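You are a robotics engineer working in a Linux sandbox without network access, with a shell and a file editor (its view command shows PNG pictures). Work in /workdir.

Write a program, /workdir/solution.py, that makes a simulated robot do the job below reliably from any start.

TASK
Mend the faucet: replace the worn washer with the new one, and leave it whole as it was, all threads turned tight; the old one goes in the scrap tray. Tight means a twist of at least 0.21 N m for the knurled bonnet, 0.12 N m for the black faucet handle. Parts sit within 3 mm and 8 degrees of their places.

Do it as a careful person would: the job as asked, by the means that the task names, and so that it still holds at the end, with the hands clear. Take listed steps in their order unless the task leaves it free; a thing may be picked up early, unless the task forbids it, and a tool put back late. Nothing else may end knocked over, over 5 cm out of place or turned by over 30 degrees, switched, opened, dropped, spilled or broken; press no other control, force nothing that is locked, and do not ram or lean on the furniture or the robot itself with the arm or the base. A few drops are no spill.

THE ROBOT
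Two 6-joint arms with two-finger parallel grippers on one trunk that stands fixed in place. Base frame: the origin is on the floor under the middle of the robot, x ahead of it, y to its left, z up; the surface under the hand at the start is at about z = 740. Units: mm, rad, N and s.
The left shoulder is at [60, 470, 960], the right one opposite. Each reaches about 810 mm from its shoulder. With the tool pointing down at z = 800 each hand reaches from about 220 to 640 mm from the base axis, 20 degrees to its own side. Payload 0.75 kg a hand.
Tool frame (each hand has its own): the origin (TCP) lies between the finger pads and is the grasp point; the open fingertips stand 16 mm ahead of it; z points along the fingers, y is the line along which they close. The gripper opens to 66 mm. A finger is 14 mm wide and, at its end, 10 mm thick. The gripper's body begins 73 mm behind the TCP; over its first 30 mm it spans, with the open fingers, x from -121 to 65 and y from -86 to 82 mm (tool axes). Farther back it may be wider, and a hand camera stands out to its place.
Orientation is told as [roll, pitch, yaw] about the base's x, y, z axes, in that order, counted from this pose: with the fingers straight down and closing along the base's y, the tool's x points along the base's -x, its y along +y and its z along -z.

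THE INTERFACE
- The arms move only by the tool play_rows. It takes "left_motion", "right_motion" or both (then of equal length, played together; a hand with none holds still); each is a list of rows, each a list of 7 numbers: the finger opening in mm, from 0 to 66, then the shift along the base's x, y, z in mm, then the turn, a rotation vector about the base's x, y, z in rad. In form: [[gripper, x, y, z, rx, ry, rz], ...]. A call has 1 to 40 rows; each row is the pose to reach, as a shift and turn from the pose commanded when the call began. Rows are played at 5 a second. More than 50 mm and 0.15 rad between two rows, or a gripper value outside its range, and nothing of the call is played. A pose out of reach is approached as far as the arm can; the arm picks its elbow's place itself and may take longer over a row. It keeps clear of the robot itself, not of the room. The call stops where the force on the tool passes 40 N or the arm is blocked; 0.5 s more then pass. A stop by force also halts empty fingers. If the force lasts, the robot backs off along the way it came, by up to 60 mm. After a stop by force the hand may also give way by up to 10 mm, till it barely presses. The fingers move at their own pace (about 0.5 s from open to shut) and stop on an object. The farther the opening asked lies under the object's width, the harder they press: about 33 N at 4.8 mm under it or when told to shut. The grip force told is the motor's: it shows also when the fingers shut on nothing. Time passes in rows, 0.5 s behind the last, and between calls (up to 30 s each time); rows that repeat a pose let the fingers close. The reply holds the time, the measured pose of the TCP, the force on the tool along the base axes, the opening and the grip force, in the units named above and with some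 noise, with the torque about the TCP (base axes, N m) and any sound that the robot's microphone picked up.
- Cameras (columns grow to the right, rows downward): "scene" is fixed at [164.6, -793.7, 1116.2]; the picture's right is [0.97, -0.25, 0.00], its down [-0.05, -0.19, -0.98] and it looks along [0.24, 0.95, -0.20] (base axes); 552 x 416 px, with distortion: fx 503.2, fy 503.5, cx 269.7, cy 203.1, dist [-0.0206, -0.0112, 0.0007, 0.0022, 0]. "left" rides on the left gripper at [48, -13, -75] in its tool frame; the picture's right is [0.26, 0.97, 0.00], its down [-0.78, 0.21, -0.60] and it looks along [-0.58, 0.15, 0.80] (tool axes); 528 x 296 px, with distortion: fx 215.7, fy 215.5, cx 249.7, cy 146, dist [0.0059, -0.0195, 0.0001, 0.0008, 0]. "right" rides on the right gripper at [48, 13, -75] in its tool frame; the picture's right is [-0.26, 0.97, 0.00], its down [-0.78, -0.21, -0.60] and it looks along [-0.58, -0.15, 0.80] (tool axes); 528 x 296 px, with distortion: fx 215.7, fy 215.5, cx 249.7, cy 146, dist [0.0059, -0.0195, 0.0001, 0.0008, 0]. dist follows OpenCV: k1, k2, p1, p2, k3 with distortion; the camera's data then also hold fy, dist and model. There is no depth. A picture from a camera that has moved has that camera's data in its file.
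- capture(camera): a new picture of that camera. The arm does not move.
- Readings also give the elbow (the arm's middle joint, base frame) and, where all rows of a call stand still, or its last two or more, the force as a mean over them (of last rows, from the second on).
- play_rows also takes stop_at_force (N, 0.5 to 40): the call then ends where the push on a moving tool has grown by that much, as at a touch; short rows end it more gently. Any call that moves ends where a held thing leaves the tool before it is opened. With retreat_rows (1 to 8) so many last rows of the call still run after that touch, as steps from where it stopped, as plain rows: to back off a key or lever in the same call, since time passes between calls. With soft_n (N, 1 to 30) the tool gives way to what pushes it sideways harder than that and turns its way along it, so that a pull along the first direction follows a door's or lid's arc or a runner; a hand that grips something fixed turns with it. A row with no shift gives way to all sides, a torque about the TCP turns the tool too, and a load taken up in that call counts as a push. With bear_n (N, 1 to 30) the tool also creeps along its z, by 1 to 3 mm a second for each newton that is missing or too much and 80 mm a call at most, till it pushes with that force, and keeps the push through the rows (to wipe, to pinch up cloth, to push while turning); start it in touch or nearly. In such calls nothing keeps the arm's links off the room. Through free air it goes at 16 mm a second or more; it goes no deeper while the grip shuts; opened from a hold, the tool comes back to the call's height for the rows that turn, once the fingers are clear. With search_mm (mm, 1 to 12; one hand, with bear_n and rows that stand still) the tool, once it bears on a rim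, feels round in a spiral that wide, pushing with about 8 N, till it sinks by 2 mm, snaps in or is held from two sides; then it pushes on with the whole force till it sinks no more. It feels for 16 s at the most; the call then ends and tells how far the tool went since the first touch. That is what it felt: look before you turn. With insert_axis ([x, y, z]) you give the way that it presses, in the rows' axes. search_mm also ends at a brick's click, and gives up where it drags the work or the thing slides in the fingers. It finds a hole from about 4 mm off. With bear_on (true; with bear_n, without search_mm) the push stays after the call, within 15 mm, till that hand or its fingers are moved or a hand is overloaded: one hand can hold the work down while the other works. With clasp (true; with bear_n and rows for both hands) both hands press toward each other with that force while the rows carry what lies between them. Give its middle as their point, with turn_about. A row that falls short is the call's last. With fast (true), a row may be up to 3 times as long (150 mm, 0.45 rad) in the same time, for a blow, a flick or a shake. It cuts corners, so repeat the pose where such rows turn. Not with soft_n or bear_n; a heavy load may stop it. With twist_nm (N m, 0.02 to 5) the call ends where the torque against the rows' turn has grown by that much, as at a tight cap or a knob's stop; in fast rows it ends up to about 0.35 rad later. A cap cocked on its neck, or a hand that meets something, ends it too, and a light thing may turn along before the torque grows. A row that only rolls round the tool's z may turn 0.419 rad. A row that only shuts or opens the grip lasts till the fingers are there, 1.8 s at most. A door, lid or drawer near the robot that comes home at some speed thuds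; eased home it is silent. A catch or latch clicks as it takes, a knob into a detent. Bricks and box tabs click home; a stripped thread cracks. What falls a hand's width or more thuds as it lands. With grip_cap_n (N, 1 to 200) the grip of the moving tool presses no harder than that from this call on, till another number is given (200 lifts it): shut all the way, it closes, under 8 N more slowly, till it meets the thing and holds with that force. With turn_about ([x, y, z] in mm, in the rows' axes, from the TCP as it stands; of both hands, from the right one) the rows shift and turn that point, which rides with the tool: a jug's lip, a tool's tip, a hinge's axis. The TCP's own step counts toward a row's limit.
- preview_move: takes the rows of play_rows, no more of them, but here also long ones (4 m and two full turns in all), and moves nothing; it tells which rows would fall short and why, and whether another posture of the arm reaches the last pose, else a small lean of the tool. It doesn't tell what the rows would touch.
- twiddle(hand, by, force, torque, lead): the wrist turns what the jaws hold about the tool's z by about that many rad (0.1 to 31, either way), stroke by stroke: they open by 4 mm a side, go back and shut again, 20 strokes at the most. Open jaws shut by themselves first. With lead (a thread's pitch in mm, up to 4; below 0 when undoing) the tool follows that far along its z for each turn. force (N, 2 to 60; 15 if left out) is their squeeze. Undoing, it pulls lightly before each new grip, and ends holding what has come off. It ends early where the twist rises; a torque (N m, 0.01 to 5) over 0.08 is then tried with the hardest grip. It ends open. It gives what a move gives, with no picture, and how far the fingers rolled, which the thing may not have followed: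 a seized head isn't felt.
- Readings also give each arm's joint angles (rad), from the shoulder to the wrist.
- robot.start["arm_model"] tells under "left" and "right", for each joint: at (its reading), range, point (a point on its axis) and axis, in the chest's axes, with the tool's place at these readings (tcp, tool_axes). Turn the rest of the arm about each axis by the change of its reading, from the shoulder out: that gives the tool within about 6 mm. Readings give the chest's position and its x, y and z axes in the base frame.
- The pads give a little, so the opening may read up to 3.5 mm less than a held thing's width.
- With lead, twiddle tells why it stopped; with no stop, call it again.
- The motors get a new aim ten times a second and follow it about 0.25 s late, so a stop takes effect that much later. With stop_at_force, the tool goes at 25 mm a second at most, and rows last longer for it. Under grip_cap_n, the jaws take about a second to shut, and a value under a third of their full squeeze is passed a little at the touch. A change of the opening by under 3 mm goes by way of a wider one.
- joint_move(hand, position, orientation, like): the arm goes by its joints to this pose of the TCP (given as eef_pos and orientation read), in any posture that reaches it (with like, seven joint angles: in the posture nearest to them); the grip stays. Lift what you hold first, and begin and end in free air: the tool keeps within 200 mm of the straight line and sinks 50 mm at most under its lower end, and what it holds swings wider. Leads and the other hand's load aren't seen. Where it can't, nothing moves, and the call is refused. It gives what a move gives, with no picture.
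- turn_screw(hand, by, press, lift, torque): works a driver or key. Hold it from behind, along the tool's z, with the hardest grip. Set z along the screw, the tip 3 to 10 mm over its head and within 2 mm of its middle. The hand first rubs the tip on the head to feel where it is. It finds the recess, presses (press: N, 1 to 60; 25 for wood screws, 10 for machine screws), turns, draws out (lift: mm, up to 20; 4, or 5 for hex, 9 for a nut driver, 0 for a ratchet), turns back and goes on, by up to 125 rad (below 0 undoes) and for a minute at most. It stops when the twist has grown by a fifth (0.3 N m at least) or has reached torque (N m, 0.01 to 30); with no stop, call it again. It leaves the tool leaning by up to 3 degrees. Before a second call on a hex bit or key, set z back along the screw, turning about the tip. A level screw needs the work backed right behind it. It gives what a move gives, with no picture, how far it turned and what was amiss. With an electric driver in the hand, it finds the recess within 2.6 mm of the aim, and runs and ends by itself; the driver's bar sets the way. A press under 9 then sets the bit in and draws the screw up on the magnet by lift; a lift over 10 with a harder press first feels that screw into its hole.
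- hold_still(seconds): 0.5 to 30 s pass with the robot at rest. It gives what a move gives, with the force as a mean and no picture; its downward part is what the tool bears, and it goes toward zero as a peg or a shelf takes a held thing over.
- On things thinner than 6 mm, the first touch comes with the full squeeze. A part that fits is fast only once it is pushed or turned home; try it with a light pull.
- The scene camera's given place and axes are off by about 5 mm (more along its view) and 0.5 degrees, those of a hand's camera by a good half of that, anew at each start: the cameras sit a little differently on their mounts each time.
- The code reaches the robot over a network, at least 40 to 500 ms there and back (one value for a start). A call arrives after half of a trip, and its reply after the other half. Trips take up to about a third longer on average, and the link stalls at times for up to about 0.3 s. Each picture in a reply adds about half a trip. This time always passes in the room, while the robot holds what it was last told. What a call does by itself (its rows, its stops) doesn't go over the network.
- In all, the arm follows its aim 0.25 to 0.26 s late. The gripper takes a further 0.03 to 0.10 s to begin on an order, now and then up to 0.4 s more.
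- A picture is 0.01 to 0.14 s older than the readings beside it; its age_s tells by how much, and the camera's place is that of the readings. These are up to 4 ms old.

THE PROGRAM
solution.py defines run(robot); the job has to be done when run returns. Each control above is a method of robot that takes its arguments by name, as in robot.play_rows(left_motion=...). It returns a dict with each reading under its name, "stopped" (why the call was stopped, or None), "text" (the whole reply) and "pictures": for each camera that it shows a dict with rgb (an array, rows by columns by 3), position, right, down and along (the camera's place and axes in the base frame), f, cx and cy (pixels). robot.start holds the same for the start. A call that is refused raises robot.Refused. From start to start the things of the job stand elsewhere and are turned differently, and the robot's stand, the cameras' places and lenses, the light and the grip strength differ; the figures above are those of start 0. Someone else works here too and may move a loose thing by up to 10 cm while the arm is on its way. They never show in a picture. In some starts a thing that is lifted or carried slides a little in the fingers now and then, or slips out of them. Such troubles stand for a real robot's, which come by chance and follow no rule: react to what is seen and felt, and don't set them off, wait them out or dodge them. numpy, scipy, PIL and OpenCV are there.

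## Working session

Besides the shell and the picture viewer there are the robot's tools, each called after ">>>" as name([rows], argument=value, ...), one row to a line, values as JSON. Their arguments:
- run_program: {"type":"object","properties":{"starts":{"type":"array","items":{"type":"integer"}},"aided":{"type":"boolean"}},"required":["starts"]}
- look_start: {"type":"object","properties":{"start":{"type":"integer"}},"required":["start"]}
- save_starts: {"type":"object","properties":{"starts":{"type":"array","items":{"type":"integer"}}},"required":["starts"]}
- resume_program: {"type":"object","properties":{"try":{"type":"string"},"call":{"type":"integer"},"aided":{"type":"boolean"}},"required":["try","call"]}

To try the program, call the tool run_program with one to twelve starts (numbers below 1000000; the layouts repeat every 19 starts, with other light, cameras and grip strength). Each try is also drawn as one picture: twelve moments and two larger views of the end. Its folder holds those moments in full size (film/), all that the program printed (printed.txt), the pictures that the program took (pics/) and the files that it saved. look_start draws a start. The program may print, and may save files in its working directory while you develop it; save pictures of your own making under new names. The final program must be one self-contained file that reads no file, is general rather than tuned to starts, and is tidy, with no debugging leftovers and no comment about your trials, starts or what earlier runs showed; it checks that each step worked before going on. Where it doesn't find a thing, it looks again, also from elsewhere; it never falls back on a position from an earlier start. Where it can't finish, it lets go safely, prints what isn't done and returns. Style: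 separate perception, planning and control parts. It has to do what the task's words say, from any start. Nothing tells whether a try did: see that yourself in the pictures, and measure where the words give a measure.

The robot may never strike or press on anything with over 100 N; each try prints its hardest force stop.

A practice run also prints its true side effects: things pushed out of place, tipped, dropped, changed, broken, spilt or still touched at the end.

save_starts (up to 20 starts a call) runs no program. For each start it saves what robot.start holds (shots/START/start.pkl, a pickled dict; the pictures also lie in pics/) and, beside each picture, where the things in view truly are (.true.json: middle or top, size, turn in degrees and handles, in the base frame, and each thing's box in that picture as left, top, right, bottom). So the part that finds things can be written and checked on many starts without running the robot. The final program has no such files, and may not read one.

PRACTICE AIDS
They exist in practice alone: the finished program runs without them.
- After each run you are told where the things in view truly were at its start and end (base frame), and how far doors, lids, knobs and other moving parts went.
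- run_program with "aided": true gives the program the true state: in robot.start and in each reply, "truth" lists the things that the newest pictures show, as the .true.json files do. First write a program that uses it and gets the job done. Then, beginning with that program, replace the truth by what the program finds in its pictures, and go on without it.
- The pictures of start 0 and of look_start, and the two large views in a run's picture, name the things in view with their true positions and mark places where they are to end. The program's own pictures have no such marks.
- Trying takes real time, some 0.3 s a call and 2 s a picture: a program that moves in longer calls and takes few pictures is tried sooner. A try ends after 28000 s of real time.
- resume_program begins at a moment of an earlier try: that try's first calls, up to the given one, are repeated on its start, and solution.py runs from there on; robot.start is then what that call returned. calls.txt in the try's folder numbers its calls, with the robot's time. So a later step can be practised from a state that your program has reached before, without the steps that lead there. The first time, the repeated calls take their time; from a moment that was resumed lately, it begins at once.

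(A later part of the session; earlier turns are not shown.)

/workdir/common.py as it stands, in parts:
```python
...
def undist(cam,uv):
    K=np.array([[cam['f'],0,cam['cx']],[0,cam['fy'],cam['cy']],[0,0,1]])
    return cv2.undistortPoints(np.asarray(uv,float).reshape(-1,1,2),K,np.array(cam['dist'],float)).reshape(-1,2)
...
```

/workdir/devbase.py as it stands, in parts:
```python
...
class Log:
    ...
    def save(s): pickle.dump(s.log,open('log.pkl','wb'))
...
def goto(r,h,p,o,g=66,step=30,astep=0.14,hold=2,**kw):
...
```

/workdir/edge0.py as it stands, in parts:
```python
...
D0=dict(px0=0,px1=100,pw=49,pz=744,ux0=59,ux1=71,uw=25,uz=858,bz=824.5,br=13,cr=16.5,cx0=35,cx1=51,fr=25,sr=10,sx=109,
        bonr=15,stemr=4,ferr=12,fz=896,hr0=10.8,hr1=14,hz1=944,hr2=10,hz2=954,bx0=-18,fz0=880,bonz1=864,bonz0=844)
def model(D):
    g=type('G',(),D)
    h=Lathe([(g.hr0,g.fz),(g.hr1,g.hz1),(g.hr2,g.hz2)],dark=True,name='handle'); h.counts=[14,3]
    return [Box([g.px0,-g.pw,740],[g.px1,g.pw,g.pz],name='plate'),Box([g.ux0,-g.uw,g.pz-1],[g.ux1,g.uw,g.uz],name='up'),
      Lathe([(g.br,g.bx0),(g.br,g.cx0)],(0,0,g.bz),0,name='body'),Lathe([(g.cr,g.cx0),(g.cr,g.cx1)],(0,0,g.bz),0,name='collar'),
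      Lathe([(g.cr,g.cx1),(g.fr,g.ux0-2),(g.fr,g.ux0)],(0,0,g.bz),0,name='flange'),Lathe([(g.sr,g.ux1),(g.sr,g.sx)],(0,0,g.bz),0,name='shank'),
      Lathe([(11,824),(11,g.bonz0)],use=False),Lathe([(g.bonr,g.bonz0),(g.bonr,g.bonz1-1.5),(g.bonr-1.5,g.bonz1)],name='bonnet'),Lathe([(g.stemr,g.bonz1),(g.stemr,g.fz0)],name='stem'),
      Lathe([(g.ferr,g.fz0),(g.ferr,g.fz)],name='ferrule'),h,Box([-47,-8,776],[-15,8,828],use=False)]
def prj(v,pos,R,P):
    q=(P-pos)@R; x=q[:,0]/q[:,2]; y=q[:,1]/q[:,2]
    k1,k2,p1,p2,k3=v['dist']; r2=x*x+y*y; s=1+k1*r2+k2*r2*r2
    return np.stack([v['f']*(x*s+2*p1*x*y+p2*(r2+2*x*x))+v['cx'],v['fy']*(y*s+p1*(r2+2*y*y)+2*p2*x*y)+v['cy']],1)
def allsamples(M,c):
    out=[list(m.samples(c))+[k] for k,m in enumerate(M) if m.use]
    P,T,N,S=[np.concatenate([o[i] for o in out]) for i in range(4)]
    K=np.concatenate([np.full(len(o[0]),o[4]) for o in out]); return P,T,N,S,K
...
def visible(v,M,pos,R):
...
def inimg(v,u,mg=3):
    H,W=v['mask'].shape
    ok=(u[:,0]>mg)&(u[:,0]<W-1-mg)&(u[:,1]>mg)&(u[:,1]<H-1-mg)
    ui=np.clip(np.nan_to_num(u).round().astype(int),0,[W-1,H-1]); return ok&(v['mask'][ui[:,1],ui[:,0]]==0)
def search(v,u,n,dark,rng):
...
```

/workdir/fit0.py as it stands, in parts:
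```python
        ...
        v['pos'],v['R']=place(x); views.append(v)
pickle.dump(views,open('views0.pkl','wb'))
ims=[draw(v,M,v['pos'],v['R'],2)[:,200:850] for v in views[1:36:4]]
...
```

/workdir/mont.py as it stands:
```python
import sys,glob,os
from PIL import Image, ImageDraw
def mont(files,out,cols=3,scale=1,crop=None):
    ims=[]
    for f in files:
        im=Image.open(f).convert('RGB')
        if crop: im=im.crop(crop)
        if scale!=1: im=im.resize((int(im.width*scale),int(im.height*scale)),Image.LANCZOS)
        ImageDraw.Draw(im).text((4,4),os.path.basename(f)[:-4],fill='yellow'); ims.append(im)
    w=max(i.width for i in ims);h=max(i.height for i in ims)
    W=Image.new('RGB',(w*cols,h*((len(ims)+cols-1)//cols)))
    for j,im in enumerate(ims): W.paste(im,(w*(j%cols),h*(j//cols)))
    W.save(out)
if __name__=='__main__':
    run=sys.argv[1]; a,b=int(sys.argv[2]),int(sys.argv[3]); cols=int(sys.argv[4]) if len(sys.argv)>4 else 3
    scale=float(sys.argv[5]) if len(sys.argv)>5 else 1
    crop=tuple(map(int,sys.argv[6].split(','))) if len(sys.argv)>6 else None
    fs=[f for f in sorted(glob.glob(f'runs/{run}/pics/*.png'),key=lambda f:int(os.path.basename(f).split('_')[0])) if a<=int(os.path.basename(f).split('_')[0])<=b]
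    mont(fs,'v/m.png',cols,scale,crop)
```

View /workdir/v/m.png

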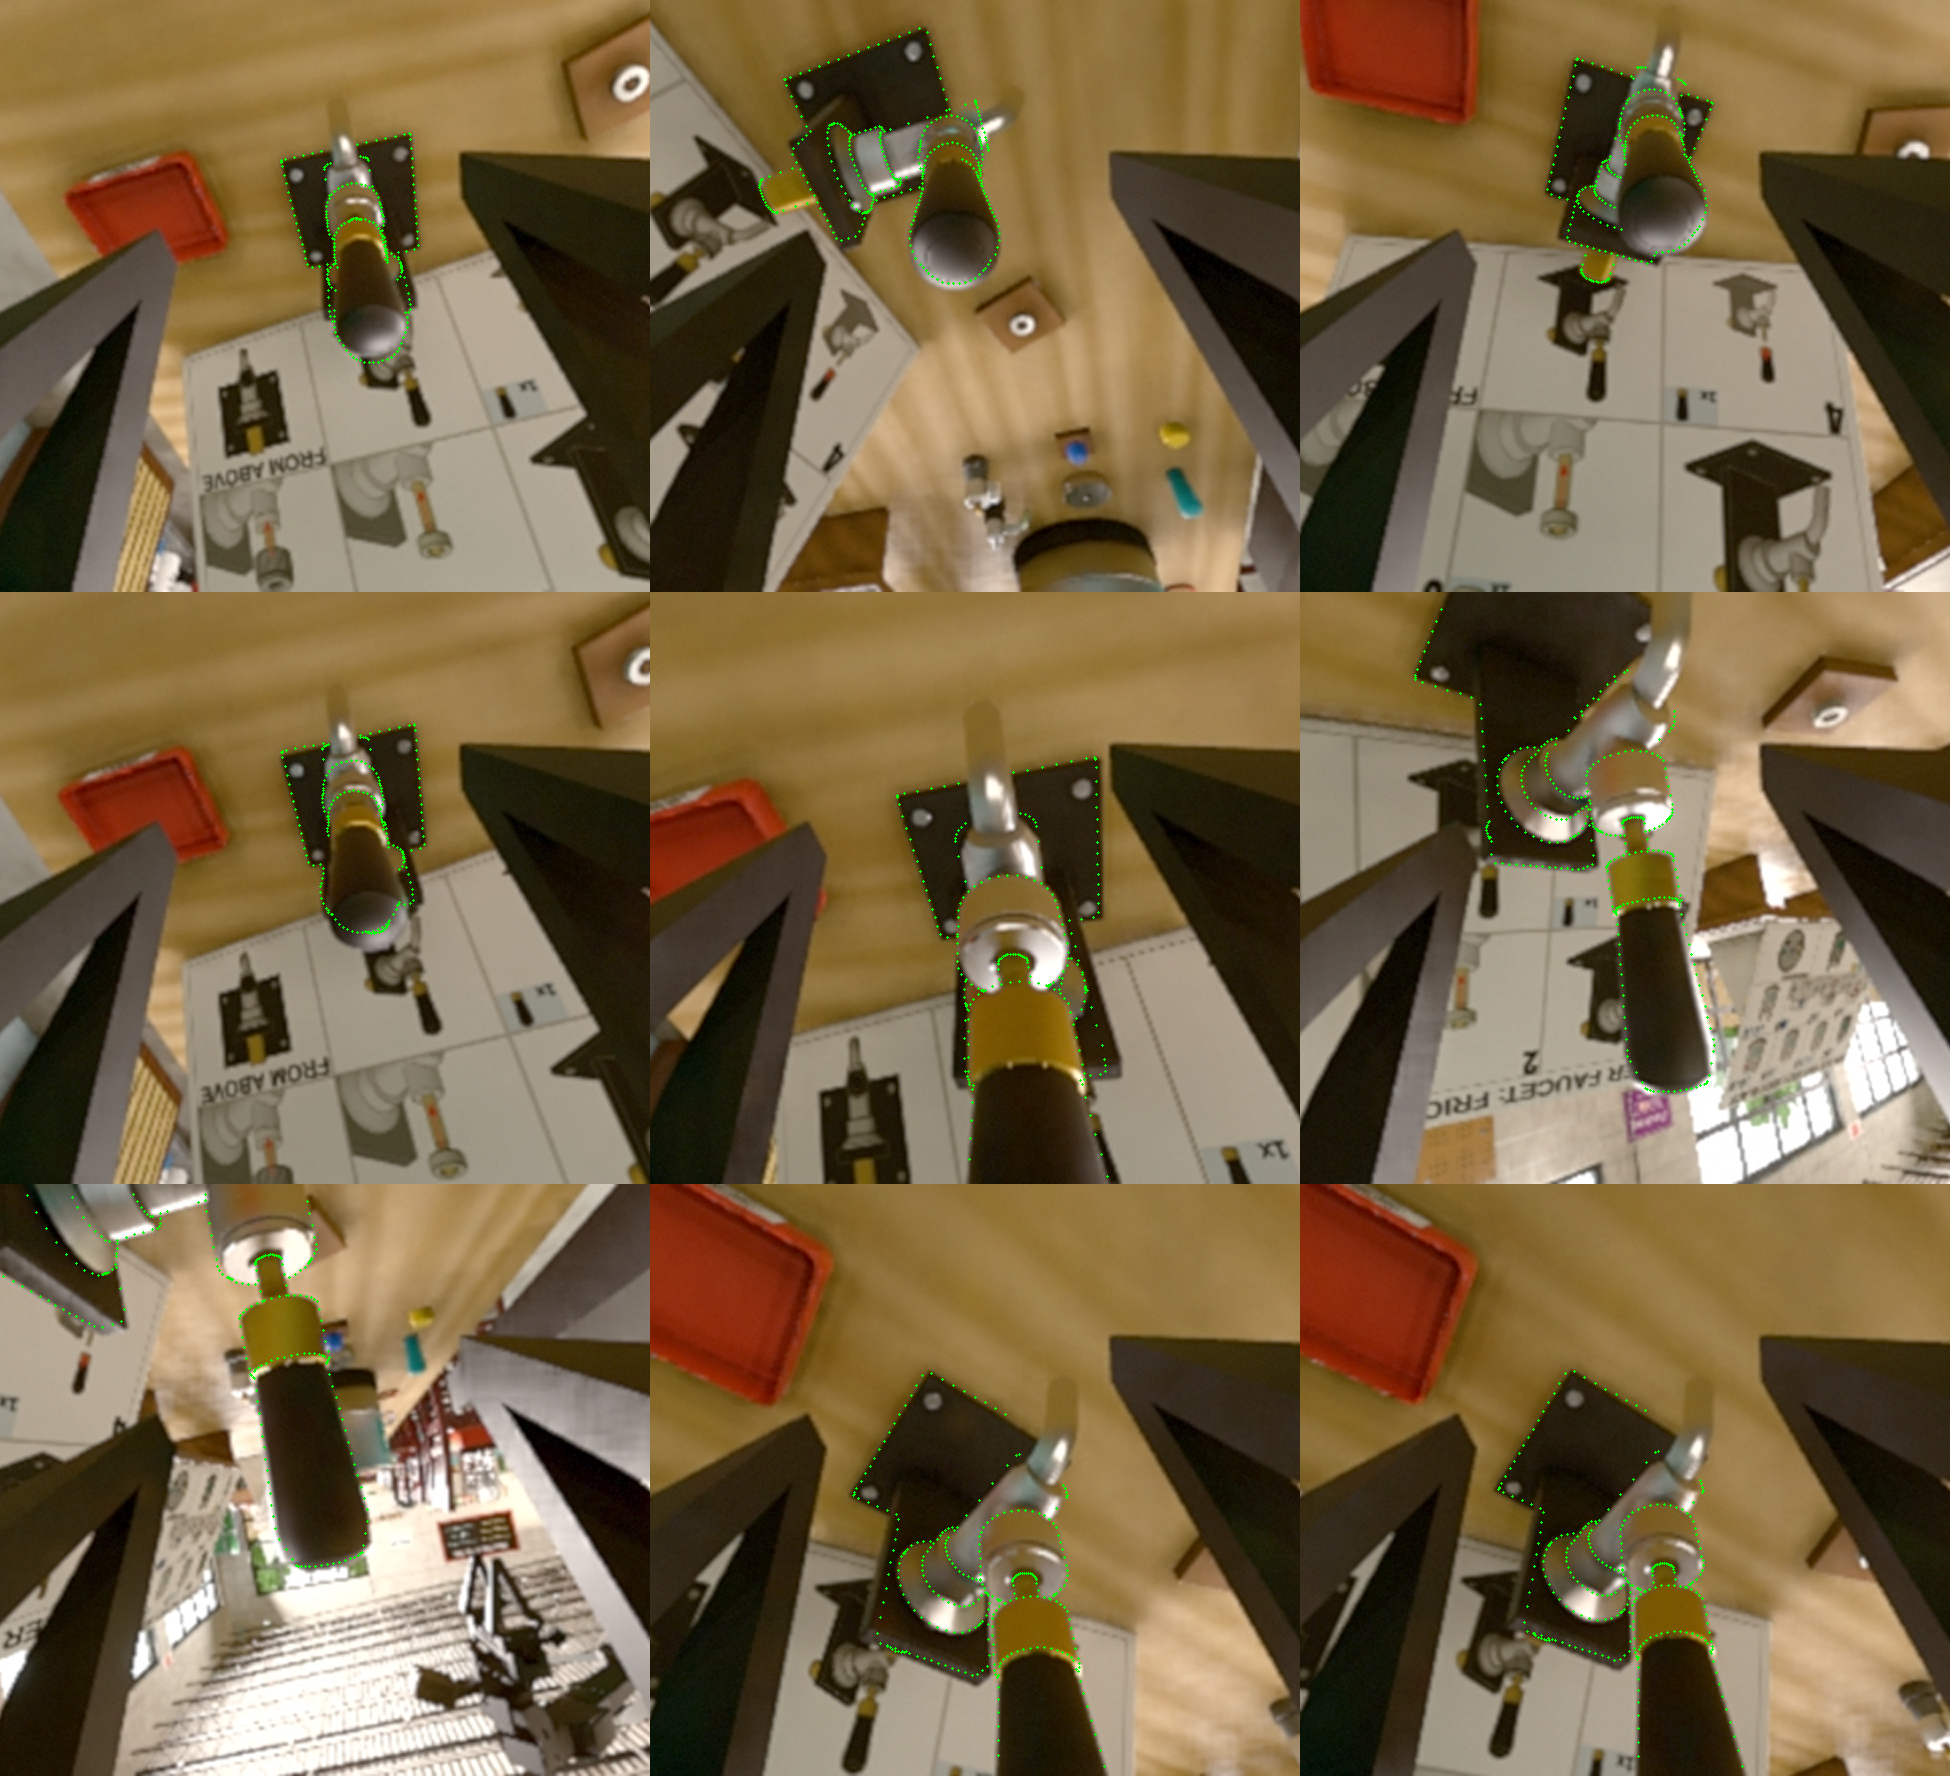

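```bash
cd /workdir; cat > ba0.py <<'EOF'
from edge0 import *
import scipy.sparse as sp, scipy.sparse.linalg as spl
views=pickle.load(open('views0.pkl','rb'))
sift=cv2.SIFT_create(contrastThreshold=0.012)
for v in views:
    g=cv2.cvtColor((255*(v['rgb']/255.)**.8).astype(np.uint8),cv2.COLOR_RGB2GRAY)
    m=(1-cv2.dilate(v['mask'],np.ones((9,9),np.uint8)))*255
    kp,de=sift.detectAndCompute(g,m.astype(np.uint8)); k=[i for i,p in enumerate(kp) if p.size<9]
    v['kp']=np.array([kp[i].pt for i in k])-.25; v['de']=de[k]; v['nn']=np.c_[undist(v,v['kp']),np.ones(len(k))]
bf=cv2.BFMatcher()
parent={}
def find(a):
    while parent.setdefault(a,a)!=a: a=parent[a]
    return a
for a in range(len(views)):
    for b in range(a+1,len(views)):
        A,B=views[a],views[b]
        if A['run']!=B['run']: continue
        ms=[(m.queryIdx,m.trainIdx) for m,n in bf.knnMatch(A['de'],B['de'],2) if m.distance<.7*n.distance]
        if len(ms)<8: continue
        ms=np.array(ms); da=A['nn'][ms[:,0]]@A['R'].T; db=B['nn'][ms[:,1]]@B['R'].T; da/=np.linalg.norm(da,axis=1)[:,None]; db/=np.linalg.norm(db,axis=1)[:,None]
        t=B['pos']-A['pos']; nrm=np.cross(t,da); nrm/=np.linalg.norm(nrm,axis=1)[:,None]
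        ok=(abs((nrm*db).sum(1))<.06)&(np.linalg.norm(da-db,axis=1)<.04+np.linalg.norm(t)/150)
        ms=ms[ok]
        if len(ms)<8: continue
        E,inl=cv2.findEssentialMat(A['nn'][ms[:,0],:2],B['nn'][ms[:,1],:2],np.eye(3),cv2.RANSAC,.999,.8/215)
        if inl is None: continue
        for i,j in ms[inl.ravel()>0]: parent[find((a,i))]=find((b,j))
tr={}
for k in list(parent): tr.setdefault(find(k),[]).append(k)
X=[];obs=[]
for t in tr.values():
    if len(t)<3 or len(set(a for a,_ in t))<len(t): continue
    A=np.zeros((3,3));bb=np.zeros(3)
    for a,i in t:
        d=views[a]['R']@views[a]['nn'][i]; d/=np.linalg.norm(d); Q=np.eye(3)-np.outer(d,d); A+=Q; bb+=Q@views[a]['pos']
    if np.linalg.eigvalsh(A)[0]<2e-3: continue
    p=np.linalg.solve(A,bb)
    if min((p-views[a]['pos'])@views[a]['R'][:,2] for a,i in t)<50 or np.hypot(p[0]-20,p[1])<60: continue
    for a,i in t: obs.append((a,len(X),*views[a]['kp'][i]))
    X.append(p)
X=np.array(X);obs=np.array(obs); print(len(X),len(obs))
def jac(v,pos,R,P):
    u=prj(v,pos,R,P); JP=np.stack([(prj(v,pos,R,P+.01*e)-u)/.01 for e in np.eye(3)],2)
    d=P-pos; Jw=np.stack([np.einsum('nij,nj->ni',JP,-np.cross(e,d)) for e in np.eye(3)],2)
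    return u,JP,np.concatenate([-JP,Jw],2)
D=dict(D0); D.update(uw=30,uz=860); keys=[k for k in D if k not in('pz',)]
nv=len(views)
for it in range(24):
    M=model(D); rows=[];cols=[];vals=[];rhs=[];nr=0; N=6*nv+3*len(X)+len(keys)
    def add(J,c,r,w):
        global nr
        rows.append(np.repeat(nr+np.arange(len(r)),J.shape[1])); cols.append(np.broadcast_to(c,J.shape).ravel()); vals.append((J*w[:,None]).ravel()); rhs.append(-r*w); nr+=len(r)
    Ms=[model({**D,k:D[k]+.01}) for k in keys]; fe=[];ee=[]
    sc=max(.5,6*.7**it); rng=5 if it<10 else 3 if it<16 else 2
    for a,v in enumerate(views):
        o=obs[obs[:,0]==a]; k=o[:,1].astype(int); u,JP,Jc=jac(v,v['pos'],v['R'],X[k]); r=u-o[:,2:]; e=np.linalg.norm(r,axis=1); w=1/np.sqrt(1+(e/sc)**2)/.4; fe.append(e); v['nf']=(e<1).sum()
        c=np.c_[np.tile(6*a+np.arange(6),(len(k),1)),6*nv+3*k[:,None]+np.arange(3)]
        for d in (0,1): add(np.c_[Jc[:,d],JP[:,d]],c,r[:,d],w)
        P,u,n,ok,dark,K=visible(v,M,v['pos'],v['R']); ok&=inimg(v,u); d,s=search(v,u[ok],n[ok],dark[ok],rng); g=s>.1; idx=np.flatnonzero(ok)[g]; d=d[g]; ee.append(d)
        _,JP,Jc=jac(v,v['pos'],v['R'],P[idx]); nn=n[idx]; Jn=np.einsum('ni,nij->nj',nn,JP)
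        Jd=np.stack([((allsamples(m,v['pos'])[0][idx]-P[idx])/.01*Jn).sum(1) for m in Ms],1) if it>2 else np.zeros((len(idx),len(keys)))
        add(np.c_[np.einsum('ni,nij->nj',nn,Jc),Jd],np.r_[6*a+np.arange(6),N-len(keys)+np.arange(len(keys))],-d,np.where(dark[idx],1,.6)/np.sqrt(1+(d/max(.5,sc/2))**2)/.7)
        add(np.eye(6),6*a+np.arange(6),np.zeros(6),1/np.array([10,10,10,.05,.05,.05]))
    add(np.ones((3*len(X),1)),6*nv+np.arange(3*len(X))[:,None],np.zeros(3*len(X)),np.full(3*len(X),1/100))
    pr=np.array([20 if k in('hz2','bonz1','fz0') else .2 for k in keys])
    add(np.eye(len(keys)),N-len(keys)+np.arange(len(keys)),np.array([D[k]-D0[k] for k in keys]),pr)
    J=sp.csr_matrix((np.concatenate(vals),(np.concatenate(rows),np.concatenate(cols))),shape=(nr,N)); dx=spl.spsolve((J.T@J).tocsc(),J.T@np.concatenate(rhs))
    for a,v in enumerate(views): v['pos']=v['pos']+dx[6*a:6*a+3]; v['R']=Rot.from_rotvec(dx[6*a+3:6*a+6]).as_matrix()@v['R']
    X+=dx[6*nv:N-len(keys)].reshape(-1,3)
    for k,x in zip(keys,dx[N-len(keys):]): D[k]+=x
    if it%4==3: print(it,np.median(np.concatenate(fe)),np.median(abs(np.concatenate(ee))))
print({k:round(float(x),1) for k,x in D.items()})
for v in views:
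    for k in('de','kp','nn'): v.pop(k)
pickle.dump((views,D),open('views1.pkl','wb'))
EOF
time python3 ba0.py
cat > kin0.py <<'EOF'
from edge0 import *
views,D=pickle.load(open('views1.pkl','rb'))
IDX=[0,1,3,4,5,6]
def fk(am,q):
    R=np.eye(3);t=np.zeros(3);ax=[];pt=[]
    for j in IDX:
        a=np.array(am['axis'][j]);a=a/np.linalg.norm(a);p=np.array(am['point'][j])+[0,0,960]
        ax.append(R@a);pt.append(R@p+t); Q=Rot.from_rotvec(a*(q[j]-am['at'][j])).as_matrix(); t=t+R@(p-Q@p); R=R@Q
    return R@(np.array(am['tcp'])+[0,0,960])+t,R@np.array(am['tool_axes']).T,np.array(ax),np.array(pt)
if __name__=='__main__':
  for run,F in (('003_start2',(400,-60,0)),('003_start10',(450,-60,0))):
    am=pickle.load(open(f'runs/{run}/log.pkl','rb'))[0][2]['arm_model']['right']
    V=[v for v in views if v['run']==run and v['i']<80]; A=[];b=[]
    for v in V:
        p,Rt,ax,pt=fk(am,v['rd']['right_joint angles']); c=v['p0']+F; tcp=v['tcp']+F
        w=Rot.from_matrix(v['R']@v['R0'].T).as_rotvec(); d=v['pos']-v['p0']
        dt=d+np.cross(w,tcp-c)
        cols=[np.r_[np.cross(ax[j],tcp-pt[j]),ax[j]] for j in range(6)]+[np.r_[Rt[:,k],0,0,0] for k in range(3)]+[np.r_[np.cross(Rt[:,k],tcp-c),Rt[:,k]] for k in range(3)]+[np.r_[np.eye(3)[k],0,0,0] for k in range(3)]+[np.r_[np.cross(np.eye(3)[k],tcp-[60,-470,960]),np.eye(3)[k]] for k in range(2)]
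        A.append(np.array(cols).T); b.append(np.r_[dt,w]); v['fkerr']=p-tcp
    W=np.array([1,1,1,200,200,200.]); A=np.array(A);b=np.array(b)
    pri=np.r_[[.1]*6,[3]*3,[.01]*3,[3]*3,[.01]*2]
    x=np.linalg.lstsq(np.r_[(A*W[:,None]).reshape(-1,A.shape[2]),np.diag(1/pri)],np.r_[(b*W).ravel(),np.zeros(len(pri))],rcond=None)[0]
    print(run,'joint deg',np.round(np.degrees(x[:6]),2),'cam',np.round(x[6:9],1),np.round(np.degrees(x[9:12]),2),'base',np.round(x[12:15],1),np.round(np.degrees(x[15:]),2))
    for v,a,bb in zip(V,A,b):
        r=bb-a@x; dq=np.linalg.solve(a[:,:6],r)
        print(v['i'],v['nf'],np.round(bb[:3],1),np.round(np.degrees(bb[3:]),1),'res',np.round(r[:3],1),np.round(np.degrees(r[3:]),1),'dq',np.round(np.degrees(dq),1))
EOF
python3 kin0.py
```

```text
978 5164
3 0.3471140497342051 1.073232151567936
7 0.26584718236472704 0.48676713835448027
11 0.23667386738730414 0.41380901634693146
15 0.23143309165860557 0.40309399366378784
19 0.23086614946628903 0.3609929084777832
23 0.2290721370417514 0.3404034972190857
{'px0': -0.4, 'px1': 100.6, 'pw': 50.4, 'pz': 744.0, 'ux0': 59.0, 'ux1': 70.1, 'uw': 29.8, 'uz': 859.1, 'bz': 825.1, 'br': 11.6, 'cr': 16.0, 'cx0': 35.6, 'cx1': 47.6, 'fr': 24.1, 'sr': 10.8, 'sx': 106.5, 'bonr': 14.6, 'stemr': 6.0, 'ferr': 11.2, 'fz': 898.7, 'hr0': 10.4, 'hr1': 13.9, 'hz1': 945.0, 'hr2': 10.2, 'hz2': 953.9, 'bx0': -14.4, 'fz0': 880.1, 'bonz1': 863.9, 'bonz0': 843.8}
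003_start2 joint deg [ 0.16  0.18 -0.02 -1.31  1.97 -1.82] cam [-3.  -3.2  0.9] [-0.18  0.05  0.05] base [ 5.8  1.9 -1.1] [0.18 0.09]
3 133 [ 6.4 -9.  -1.9] [-2.1  0.2  1.8] res [-1.3 -0.4  0.6] [ 0.  -0.1 -0. ] dq [ 0.1 -0.3  0.4 -0.1 -0.2  0.1]
5 147 [ 7.6 -8.3 -1.9] [-2.2  0.3  1.9] res [-0.2  0.2  0.7] [-0.   0.1  0. ] dq [ 0.   0.1 -0.3  0.   0.2  0. ]
7 159 [ 7.2 -8.4 -2.4] [-2.1  0.5  1.9] res [0.2 0.  0.4] [ 0. -0.  0.] dq [-0.   0.  -0.2 -0.   0.1 -0. ]
9 94 [ 8.6 -5.9 -2. ] [-2.3  0.7  1.9] res [0.6 0.6 0.8] [-0.1  0.1  0. ] dq [-0.   0.4 -0.8 -0.   0.6 -0.1]
11 79 [ 8.2 -4.1 -1.8] [-2.3  0.7  1.8] res [0.1 0.4 1.1] [-0.1  0.1 -0. ] dq [ 0.   0.2 -0.6  0.   0.5  0.1]
13 69 [ 7.1 -1.9 -1.7] [-2.3  0.7  1.8] res [-0.   0.7  1.1] [-0.   0.1 -0.1] dq [ 0.   0.2 -0.6  0.   0.4  0.1]
15 47 [ 5.1 -1.2 -1.3] [-2.4  0.6  1.9] res [-0.3  0.2  1.5] [-0.  0. -0.] dq [ 0.   0.  -0.3  0.   0.3  0. ]
17 18 [ 2.9 -1.2 -1.4] [-2.4  0.4  1.8] res [-0.5 -0.1  1.4] [ 0.1 -0.  -0.1] dq [ 0.  -0.2  0.   0.   0.   0.1]
19 59 [ 7.2 -2.  -1.3] [-2.4  0.7  1.7] res [-0.   0.7  1.4] [-0.1  0.1 -0.1] dq [ 0.   0.3 -0.8  0.   0.6  0.1]
21 103 [ 8.6 -5.9 -1.4] [-2.3  0.7  1.8] res [0.5 0.7 1.1] [-0.1  0.1  0. ] dq [ 0.   0.4 -0.9 -0.   0.6 -0. ]
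23 101 [ 5.2 -9.3 -2.6] [-2.2  0.3  1.8] res [ 0.   0.1 -0. ] [-0.1 -0.1  0. ] dq [ 0.   0.  -0.  -0.1 -0.   0. ]
25 35 [ 2.8 -9.5 -3.7] [-2.2  0.2  1.7] res [-0.3 -0.1 -1.2] [-0.1 -0.2 -0.1] dq [ 0.1 -0.1  0.4 -0.2 -0.3  0.2]
27 12 [ 1.1 -8.9 -4.9] [-2.2 -0.   1.7] res [-0.2 -0.4 -2.3] [-0.  -0.3 -0.1] dq [ 0.1 -0.3  0.9 -0.2 -0.8  0.2]
29 164 [ 6.8 -8.2 -3.1] [-2.1  0.2  2. ] res [-0.6  0.4 -0.4] [-0.  -0.1  0. ] dq [ 0.1 -0.   0.1 -0.1 -0.1  0.1]
31 142 [ 7.9 -8.6 -2.4] [-2.1  0.4  2.1] res [ 0.4 -0.1  0.2] [-0.   0.1  0. ] dq [-0.1  0.1 -0.2  0.1  0.2 -0.1]
33 122 [ 7.5 -8.3 -2.8] [-2.2  0.4  2.1] res [0.4 0.  0.1] [-0.1  0.1  0.1] dq [-0.   0.1 -0.2  0.   0.2 -0.1]
35 62 [ 7.5 -8.5 -3.2] [-2.1  0.4  2.3] res [ 0.2 -0.1 -0.7] [-0.   0.1  0. ] dq [-0.   0.1 -0.   0.   0.  -0.1]
37 37 [ 6.9 -8.5 -3.2] [-2.2  0.5  2.4] res [-0.  -0.3 -0.6] [-0.1  0.1  0.1] dq [-0.   0.1 -0.   0.   0.1 -0.1]
39 72 [10.5 -7.4  0.1] [-2.8 -0.4  1.5] res [ 0.4  0.1 -0.2] [0.  0.2 0.1] dq [-0.1  0.  -0.1  0.2 -0.1 -0.3]
41 53 [11.8 -6.1  3. ] [-2.7 -1.   1.2] res [0.6 0.  0.3] [0.1 0.2 0.1] dq [-0.2 -0.1 -0.1  0.3 -0.2 -0.5]
43 47 [ 7.6 -3.5 -4.5] [-2.6 -0.1  2.6] res [-0.1  0.  -0.5] [ 0.1 -0.1  0.2] dq [-0.  -0.   0.2  0.2 -0.3 -0.4]
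45 33 [ 8.4 -2.5 -4.1] [-2.9 -0.5  2.1] res [-0.3  0.6  0.1] [0.2 0.1 0.3] dq [-0.1  0.  -0.   1.6 -0.2 -1.7]
47 60 [ 0.9  4.1 -2.8] [-0.8  0.   3.5] res [ 0.2  0.4 -0.3] [-0.1 -0.1 -0.1] dq [ 0.1  0.  -0.  -0.1 -0.2  0.1]
49 54 [ 0.7  4.  -3.1] [0.  0.2 3.7] res [ 0.4 -0.3 -1. ] [0.6 0.  0. ] dq [-0.3  0.2  0.2  1.3  0.  -1.4]
51 41 [ 0.2  4.8 -1. ] [ 0.4 -0.3  3.7] res [ 0.1 -0.6 -0.7] [ 0.4  0.1 -0. ] dq [-0.2  0.1  0.2  0.9  0.2 -0.9]
53 54 [ 0.5  5.5 -0.8] [-0.6 -0.5  3.6] res [0.2 0.8 0.4] [-0.2 -0.  -0.1] dq [ 0.1 -0.  -0.2 -0.4 -0.1  0.5]
55 54 [ 0.6  4.2 -2.1] [-0.2  0.2  3.6] res [ 0.4 -0.8 -0.5] [ 0.2  0.  -0.1] dq [-0.2  0.1  0.2  0.5  0.  -0.5]
57 23 [ 5.6 -2.9 -3.4] [-2.2  0.9  2.3] res [-0.  -1.1 -0.6] [ 0.  -0.1 -0.1] dq [-0.1 -0.2  0.4 -0.1 -0.3  0. ]
59 20 [ 5.9 -2.2 -3.1] [-2.2  0.7  2.2] res [-0.2 -0.1 -0.2] [ 0.  -0.1 -0.1] dq [ 0.  -0.1  0.2 -0.1 -0.2  0.1]
61 30 [ 7.8 -5.6 -2.9] [-2.3  0.7  2.5] res [-0.2 -0.4 -0.4] [-0.1  0.   0.1] dq [ 0.   0.   0.  -0.1  0.1 -0.1]
63 31 [ 8.  -5.3 -3.1] [-2.3  0.7  2.4] res [ 0.1 -0.2 -0.5] [-0.1  0.   0.1] dq [-0.   0.1 -0.  -0.   0.  -0.1]
65 31 [ 8.  -5.5 -2.8] [-2.2  0.6  2.5] res [ 0.  -0.4 -0.2] [-0.1  0.   0.1] dq [-0.  -0.   0.  -0.   0.  -0.1]
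67 35 [ 8.  -5.3 -3.3] [-2.3  0.7  2.4] res [ 0.1 -0.2 -0.6] [-0.2  0.1  0. ] dq [-0.   0.1 -0.1 -0.1  0.1 -0. ]
69 40 [ 7.9 -5.2 -3.3] [-2.3  0.7  2.4] res [-0.  -0.1 -0.6] [-0.1  0.  -0. ] dq [ 0.   0.1 -0.  -0.1  0.   0.1]
003_start10 joint deg [ 0.97 -0.1   0.18 -2.28 -1.42 -4.76] cam [ 1.6  1.4 -4. ] [-0.14 -0.27 -0.08] base [-3.9  1.2 -0.9] [-0.04  0.05]
3 117 [-3.4  6.1  2.5] [-0.3 -3.   5.4] res [-1.  -0.4 -0.2] [ 0.  -0.2 -0.1] dq [ 0.1 -0.4  0.7 -0.1 -0.4  0.2]
5 144 [-2.9  7.   2.5] [-0.2 -2.8  5.6] res [ 0.1  0.1 -0.2] [ 0. -0. -0.] dq [ 0.  -0.   0.  -0.  -0.1  0. ]
7 137 [-2.7  6.8  2.4] [-0.5 -2.8  5.3] res [ 0.4 -0.4 -0.3] [-0. -0. -0.] dq [-0.  -0.1  0.2 -0.1 -0.1 -0. ]
9 80 [-3.2  6.5  3.9] [-0.4 -2.5  5.3] res [0.5 0.1 1.3] [-0.1  0.1 -0. ] dq [-0.   0.7 -1.6  0.   1.  -0. ]
11 82 [-3.6  5.3  4.2] [-0.3 -2.4  5.2] res [ 0.3 -0.1  1.5] [-0.1  0.2 -0. ] dq [-0.1  0.7 -1.7  0.1  1.1 -0. ]
13 52 [-3.5  5.   4.2] [-0.3 -2.2  5.2] res [0.1 0.5 1.6] [-0.1  0.1 -0.1] dq [ 0.   0.7 -1.6  0.   1.1  0.1]
15 50 [-2.8  3.7  4.5] [-0.4 -2.2  5.3] res [ 0.  -0.1  1.9] [-0.1  0.1  0. ] dq [-0.   0.4 -1.1  0.   0.8 -0. ]
17 13 [-2.5  3.8  3.8] [-0.5 -2.3  5.3] res [-0.7  0.3  1.2] [-0.  -0.1 -0. ] dq [ 0.1 -0.1 -0.  -0.1  0.1  0.1]
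19 68 [-3.2  5.1  4.6] [-0.5 -2.1  5.1] res [0.5 0.4 1.6] [-0.1  0.1 -0.1] dq [-0.   1.3 -2.9 -0.   1.7  0. ]
21 86 [-3.   6.5  3.8] [-0.4 -2.4  5.3] res [ 0.7 -0.2  1. ] [-0.1  0.2 -0. ] dq [-0.1  0.7 -1.6  0.1  1.  -0.1]
23 96 [-2.4  7.4  1.8] [-0.7 -2.8  5.3] res [-0.2 -0.3 -1. ] [-0.1 -0.1  0. ] dq [ 0.  -0.5  1.1 -0.2 -0.7  0. ]
25 24 [-1.6  7.6  2. ] [-0.9 -2.7  5.3] res [-0.4 -0.1 -0.7] [-0.2 -0.  -0.1] dq [ 0.1 -0.1  0.4 -0.2 -0.2  0.1]
27 19 [-0.6  6.7  1.7] [-1.  -2.7  5.2] res [-0.2 -0.4 -1.2] [-0.1 -0.1 -0.1] dq [ 0.  -0.4  1.1 -0.1 -0.7  0.1]
29 151 [-3.3  7.   1.8] [-0.1 -2.9  5.5] res [-0.4  0.1 -0.5] [-0.  -0.1  0. ] dq [ 0.1 -0.1  0.3 -0.1 -0.3  0.1]
31 117 [-3.2  6.8  2.4] [-0.3 -2.8  5.9] res [-0.2 -0.  -0.2] [-0.  0. -0.] dq [ 0.  0.  0. -0.  0.  0.]
33 109 [-2.9  6.9  2.8] [-0.5 -2.8  5.8] res [ 0.3  0.1 -0. ] [-0.   0.1  0. ] dq [-0.   0.1 -0.3  0.1  0.2 -0.1]
35 62 [-3.3  7.   1.8] [-0.2 -2.6  6.4] res [-0.   0.1 -0.9] [-0.   0.1  0.1] dq [-0.   0.1 -0.1  0.1  0.  -0.1]
37 40 [-3.4  6.9  1.7] [-0.4 -2.7  6.4] res [ 0.1  0.1 -1.1] [0.  0.1 0.1] dq [-0.   0.2 -0.1  0.1 -0.  -0.2]
39 90 [-7.3 11.6  4.6] [-2.1 -2.1  6.9] res [ 0.2  0.7 -0.4] [-0.   0.1  0. ] dq [-0.   0.2 -0.3  0.1  0.1 -0.1]
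41 51 [-11.1  13.9   4.3] [-2.9 -1.7  7. ] res [-0.1  0.7 -0.2] [0.1 0.1 0.1] dq [-0.   0.1 -0.2  0.3 -0.  -0.2]
43 34 [-8.3  5.9  3.9] [-1.5 -4.1  6.6] res [-0.5  0.7  0.2] [ 0.1 -0.1 -0. ] dq [ 0.2 -0.   0.1 -0.2 -0.2  0.4]
45 37 [-11.2   7.4   4.7] [-2.1 -4.6  6.2] res [-0.4  0.7  0.7] [ 0.1 -0.1 -0.1] dq [ 0.2 -0.1  0.  -0.7 -0.1  0.8]
47 35 [-7.1 -1.7 -3.2] [-1.4 -5.   4.9] res [ 0.1 -0.7  0.1] [ 0.1 -0.   0. ] dq [-0.1 -0.1  0.1  0.2  0.  -0.3]
49 14 [-7.2 -0.8 -3.3] [-1.3 -4.9  5.2] res [ 0.5 -0.  -0.4] [0.2 0.  0. ] dq [-0.1  0.1 -0.1  0.2  0.1 -0.3]
51 14 [-8.9 -0.8 -5.4] [-1.8 -5.2  4.5] res [ 0.8  0.2 -0. ] [0.1 0.1 0. ] dq [-0.1  0.2 -0.2  0.   0.1  0. ]
53 39 [-8.6 -1.2 -4.9] [-1.6 -5.3  4.1] res [ 0.1 -0.2  0.5] [ 0.1  0.1 -0.1] dq [-0.  -0.1  0.1  0.1  0.  -0. ]
55 37 [-7.7 -2.1 -3.9] [-1.7 -4.8  5.1] res [ 0.1 -0.8 -0.2] [ 0.1 -0.   0. ] dq [-0.1 -0.   0.1  0.2  0.  -0.3]
57 21 [-2.7  2.2  1.9] [-0.5 -2.2  6.6] res [ 0.  -1.1 -0.8] [ 0.1 -0.1  0.1] dq [-0.1 -0.2  0.5  0.  -0.4 -0.2]
59 31 [-3.4  3.3  2.7] [-0.5 -2.3  6.3] res [-0.2 -0.5 -0.1] [ 0.1 -0.   0. ] dq [-0.  -0.2  0.3  0.  -0.2 -0.1]
61 32 [-3.8  5.   2.1] [-0.2 -2.3  6.5] res [-0.3 -0.2 -0.6] [-0.   0.1  0. ] dq [ 0.   0.   0.1  0.  -0.1 -0. ]
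63 57 [-3.6  5.2  2.1] [-0.4 -2.5  6.5] res [-0.   0.1 -0.6] [-0.1  0.   0. ] dq [ 0.   0.1 -0.1 -0.1  0.   0. ]
65 46 [-3.7  5.4  1.9] [-0.4 -2.6  6.5] res [-0.   0.3 -0.9] [-0.1 -0.   0. ] dq [ 0.1  0.1 -0.1 -0.1 -0.   0. ]
67 39 [-3.8  5.   2.3] [-0.3 -2.5  6.5] res [-0.2 -0.  -0.4] [-0.  0.  0.] dq [ 0.   0.   0.1 -0.  -0.  -0. ]
69 38 [-3.8  5.2  2. ] [-0.4 -2.6  6.5] res [-0.2  0.3 -0.7] [-0.1 -0.   0. ] dq [ 0.1  0.1  0.  -0.1 -0.   0.1]
real	4m4.255s
user	4m9.130s
sys	0m2.744s
```

```bash
cd /workdir
cat devbase.py > solution.py; cat >> solution.py <<'EOF'
def run(robot):
    r=Log(robot)
    try:
        goto(r,'left',[250,330,1050],[0,0,0])
        goto(r,'right',[370,-160,1000],[0,0,0.5])
        goto(r,'right',[450,-170,900],[0,0,0.5])
        for k in range(4): r.hold_still(seconds=1)
        rad=np.array([390,300,0.]); rad/=np.linalg.norm(rad); tan=np.array([-rad[1],rad[0],0])
        for d in (tan,rad,np.array([0,0,1.])):
            for s in [1.5]*5+[-1.5]*10+[1.5]*5:
                r.play_rows(right_motion=[[66,*map(float,d*s),0,0,0]]*2)
        for k in range(3):
            rows=[[66,*map(float,(tan*np.cos(i*1.2+k)+rad*np.sin(i*1.2+k)+np.array([0,0,1])*np.sin(i*1.7))*8*(1-i/24)),0,0,0] for i in range(25)]
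            r.play_rows(right_motion=rows); r.hold_still(seconds=1)
        r.capture(camera='right')
    finally: r.save()
EOF
```

```text
(no output)
```

>>> run_program(starts=[10])

```text
start 10: the program ran to its end; ended at 104 s after 74 calls; force stops 0; side effects: none; picture: runs/004_start10/film.png
truly, at the start (base frame, mm): new washer middle [380.0, 89.0, 756.0], turned -71.0 degrees; knurled bonnet middle [450.0, -60.0, 854.0], turned -90.0 degrees; black faucet handle middle [450.0, -60.0, 917.0], turned -90.0 degrees; scrap top [477.0, -253.0, 744.0], turned -123.0 degrees; washer block middle [380.0, 89.0, 749.0], turned -71.0 degrees; scrap tray middle [477.0, -253.0, 751.0], turned -123.0 degrees; yellow pressure knob middle [310.0, 345.0, 747.0], turned 90.0 degrees; blue relief valve middle [420.0, 330.0, 754.0], turned 90.0 degrees; valve rest middle [420.0, 330.0, 745.0], turned -90.0 degrees
truly, at the end (base frame, mm): new washer middle [380.0, 89.0, 756.0], turned -71.0 degrees; knurled bonnet middle [450.0, -60.0, 854.0], turned -90.0 degrees; black faucet handle middle [450.0, -60.0, 917.0], turned -90.0 degrees; scrap top [477.0, -253.0, 744.0], turned -123.0 degrees; scrap tray middle [477.0, -253.0, 751.0], turned -123.0 degrees; leaflet middle [716.0, -64.0, 873.0], turned -80.0 degrees; washer block middle [380.0, 89.0, 749.0], turned -71.0 degrees; teal tap handle middle [310.0, 430.0, 767.0], turned 90.0 degrees; yellow pressure knob middle [310.0, 345.0, 747.0], turned 90.0 degrees; blue relief valve middle [420.0, 330.0, 754.0], turned 90.0 degrees; valve rest middle [420.0, 330.0, 745.0], turned -90.0 degrees; keg lid middle [420.0, 420.0, 749.0], turned 90.0 degrees; grey gas regulator middle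 [535.0, 335.0, 772.0], turned -90.0 degrees; black beer tap middle [524.0, 420.0, 772.0], turned -90.0 degrees; mini keg middle [450.0, 600.0, 843.0], turned -90.0 degrees

-- 33 play_rows {} t= 43.1 stopped= None pics [] real 1.0
-- 34 play_rows {} t= 44.3 stopped= None pics [] real 0.9
-- 35 play_rows {} t= 45.4 stopped= None pics [] real 0.9
-- 36 play_rows {} t= 46.5 stopped= None pics [] real 1.2
-- 37 play_rows {} t= 47.6 stopped= None pics [] real 1.8
-- 38 play_rows {} t= 48.7 stopped= None pics [] real 1.3
-- 39 play_rows {} t= 49.9 stopped= None pics [] real 1.0
-- 40 play_rows {} t= 51.0 stopped= None pics [] real 1.3
-- 41 play_rows {} t= 52.1 stopped= None pics [] real 1.0
-- 42 play_rows {} t= 53.2 stopped= None pics [] real 1.7
-- 43 play_rows {} t= 54.4 stopped= None pics [] real 0.9
-- 44 play_rows {} t= 55.5 stopped= None pics [] real 0.8
-- 45 play_rows {} t= 56.6 stopped= None pics [] real 0.8
-- 46 play_rows {} t= 57.7 stopped= None pics [] real 1.0
-- 47 play_rows {} t= 58.8 stopped= None pics [] real 2.0
-- 48 play_rows {} t= 60.0 stopped= None pics [] real 0.9
-- 49 play_rows {} t= 61.1 stopped= None pics [] real 1.2
-- 50 play_rows {} t= 62.2 stopped= None pics [] real 0.8
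-- 51 play_rows {} t= 63.3 stopped= None pics [] real 0.8
-- 52 play_rows {} t= 64.4 stopped= None pics [] real 1.6
-- 53 play_rows {} t= 65.6 stopped= None pics [] real 1.1
-- 54 play_rows {} t= 66.7 stopped= None pics [] real 1.0
-- 55 play_rows {} t= 67.8 stopped= None pics [] real 1.0
-- 56 play_rows {} t= 68.9 stopped= None pics [] real 1.0
-- 57 play_rows {} t= 70.0 stopped= None pics [] real 1.6
-- 58 play_rows {} t= 71.2 stopped= None pics [] real 0.9
-- 59 play_rows {} t= 72.3 stopped= None pics [] real 1.0
-- 60 play_rows {} t= 73.4 stopped= None pics [] real 0.9
-- 61 play_rows {} t= 74.5 stopped= None pics [] real 0.9
-- 62 play_rows {} t= 75.7 stopped= None pics [] real 1.8
-- 63 play_rows {} t= 76.8 stopped= None pics [] real 1.2
-- 64 play_rows {} t= 77.9 stopped= None pics [] real 1.2
-- 65 play_rows {} t= 79.0 stopped= None pics [] real 0.9
-- 66 play_rows {} t= 80.1 stopped= None pics [] real 0.9
-- 67 play_rows {} t= 81.2 stopped= None pics [] real 1.7
-- 68 play_rows {} t= 87.0 stopped= None pics [] real 4.4
-- 69 hold_still {'seconds': 1} t= 88.7 stopped= None pics [] real 1.9
-- 70 play_rows {} t= 94.4 stopped= None pics [] real 4.9
-- 71 hold_still {'seconds': 1} t= 96.1 stopped= None pics [] real 2.5
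-- 72 play_rows {} t= 101.9 stopped= None pics [] real 5.6
-- 73 hold_still {'seconds': 1} t= 103.6 stopped= None pics [] real 1.9
-- 74 capture {'camera': 'right'} t= None stopped= None pics ['right'] real 1.2
```

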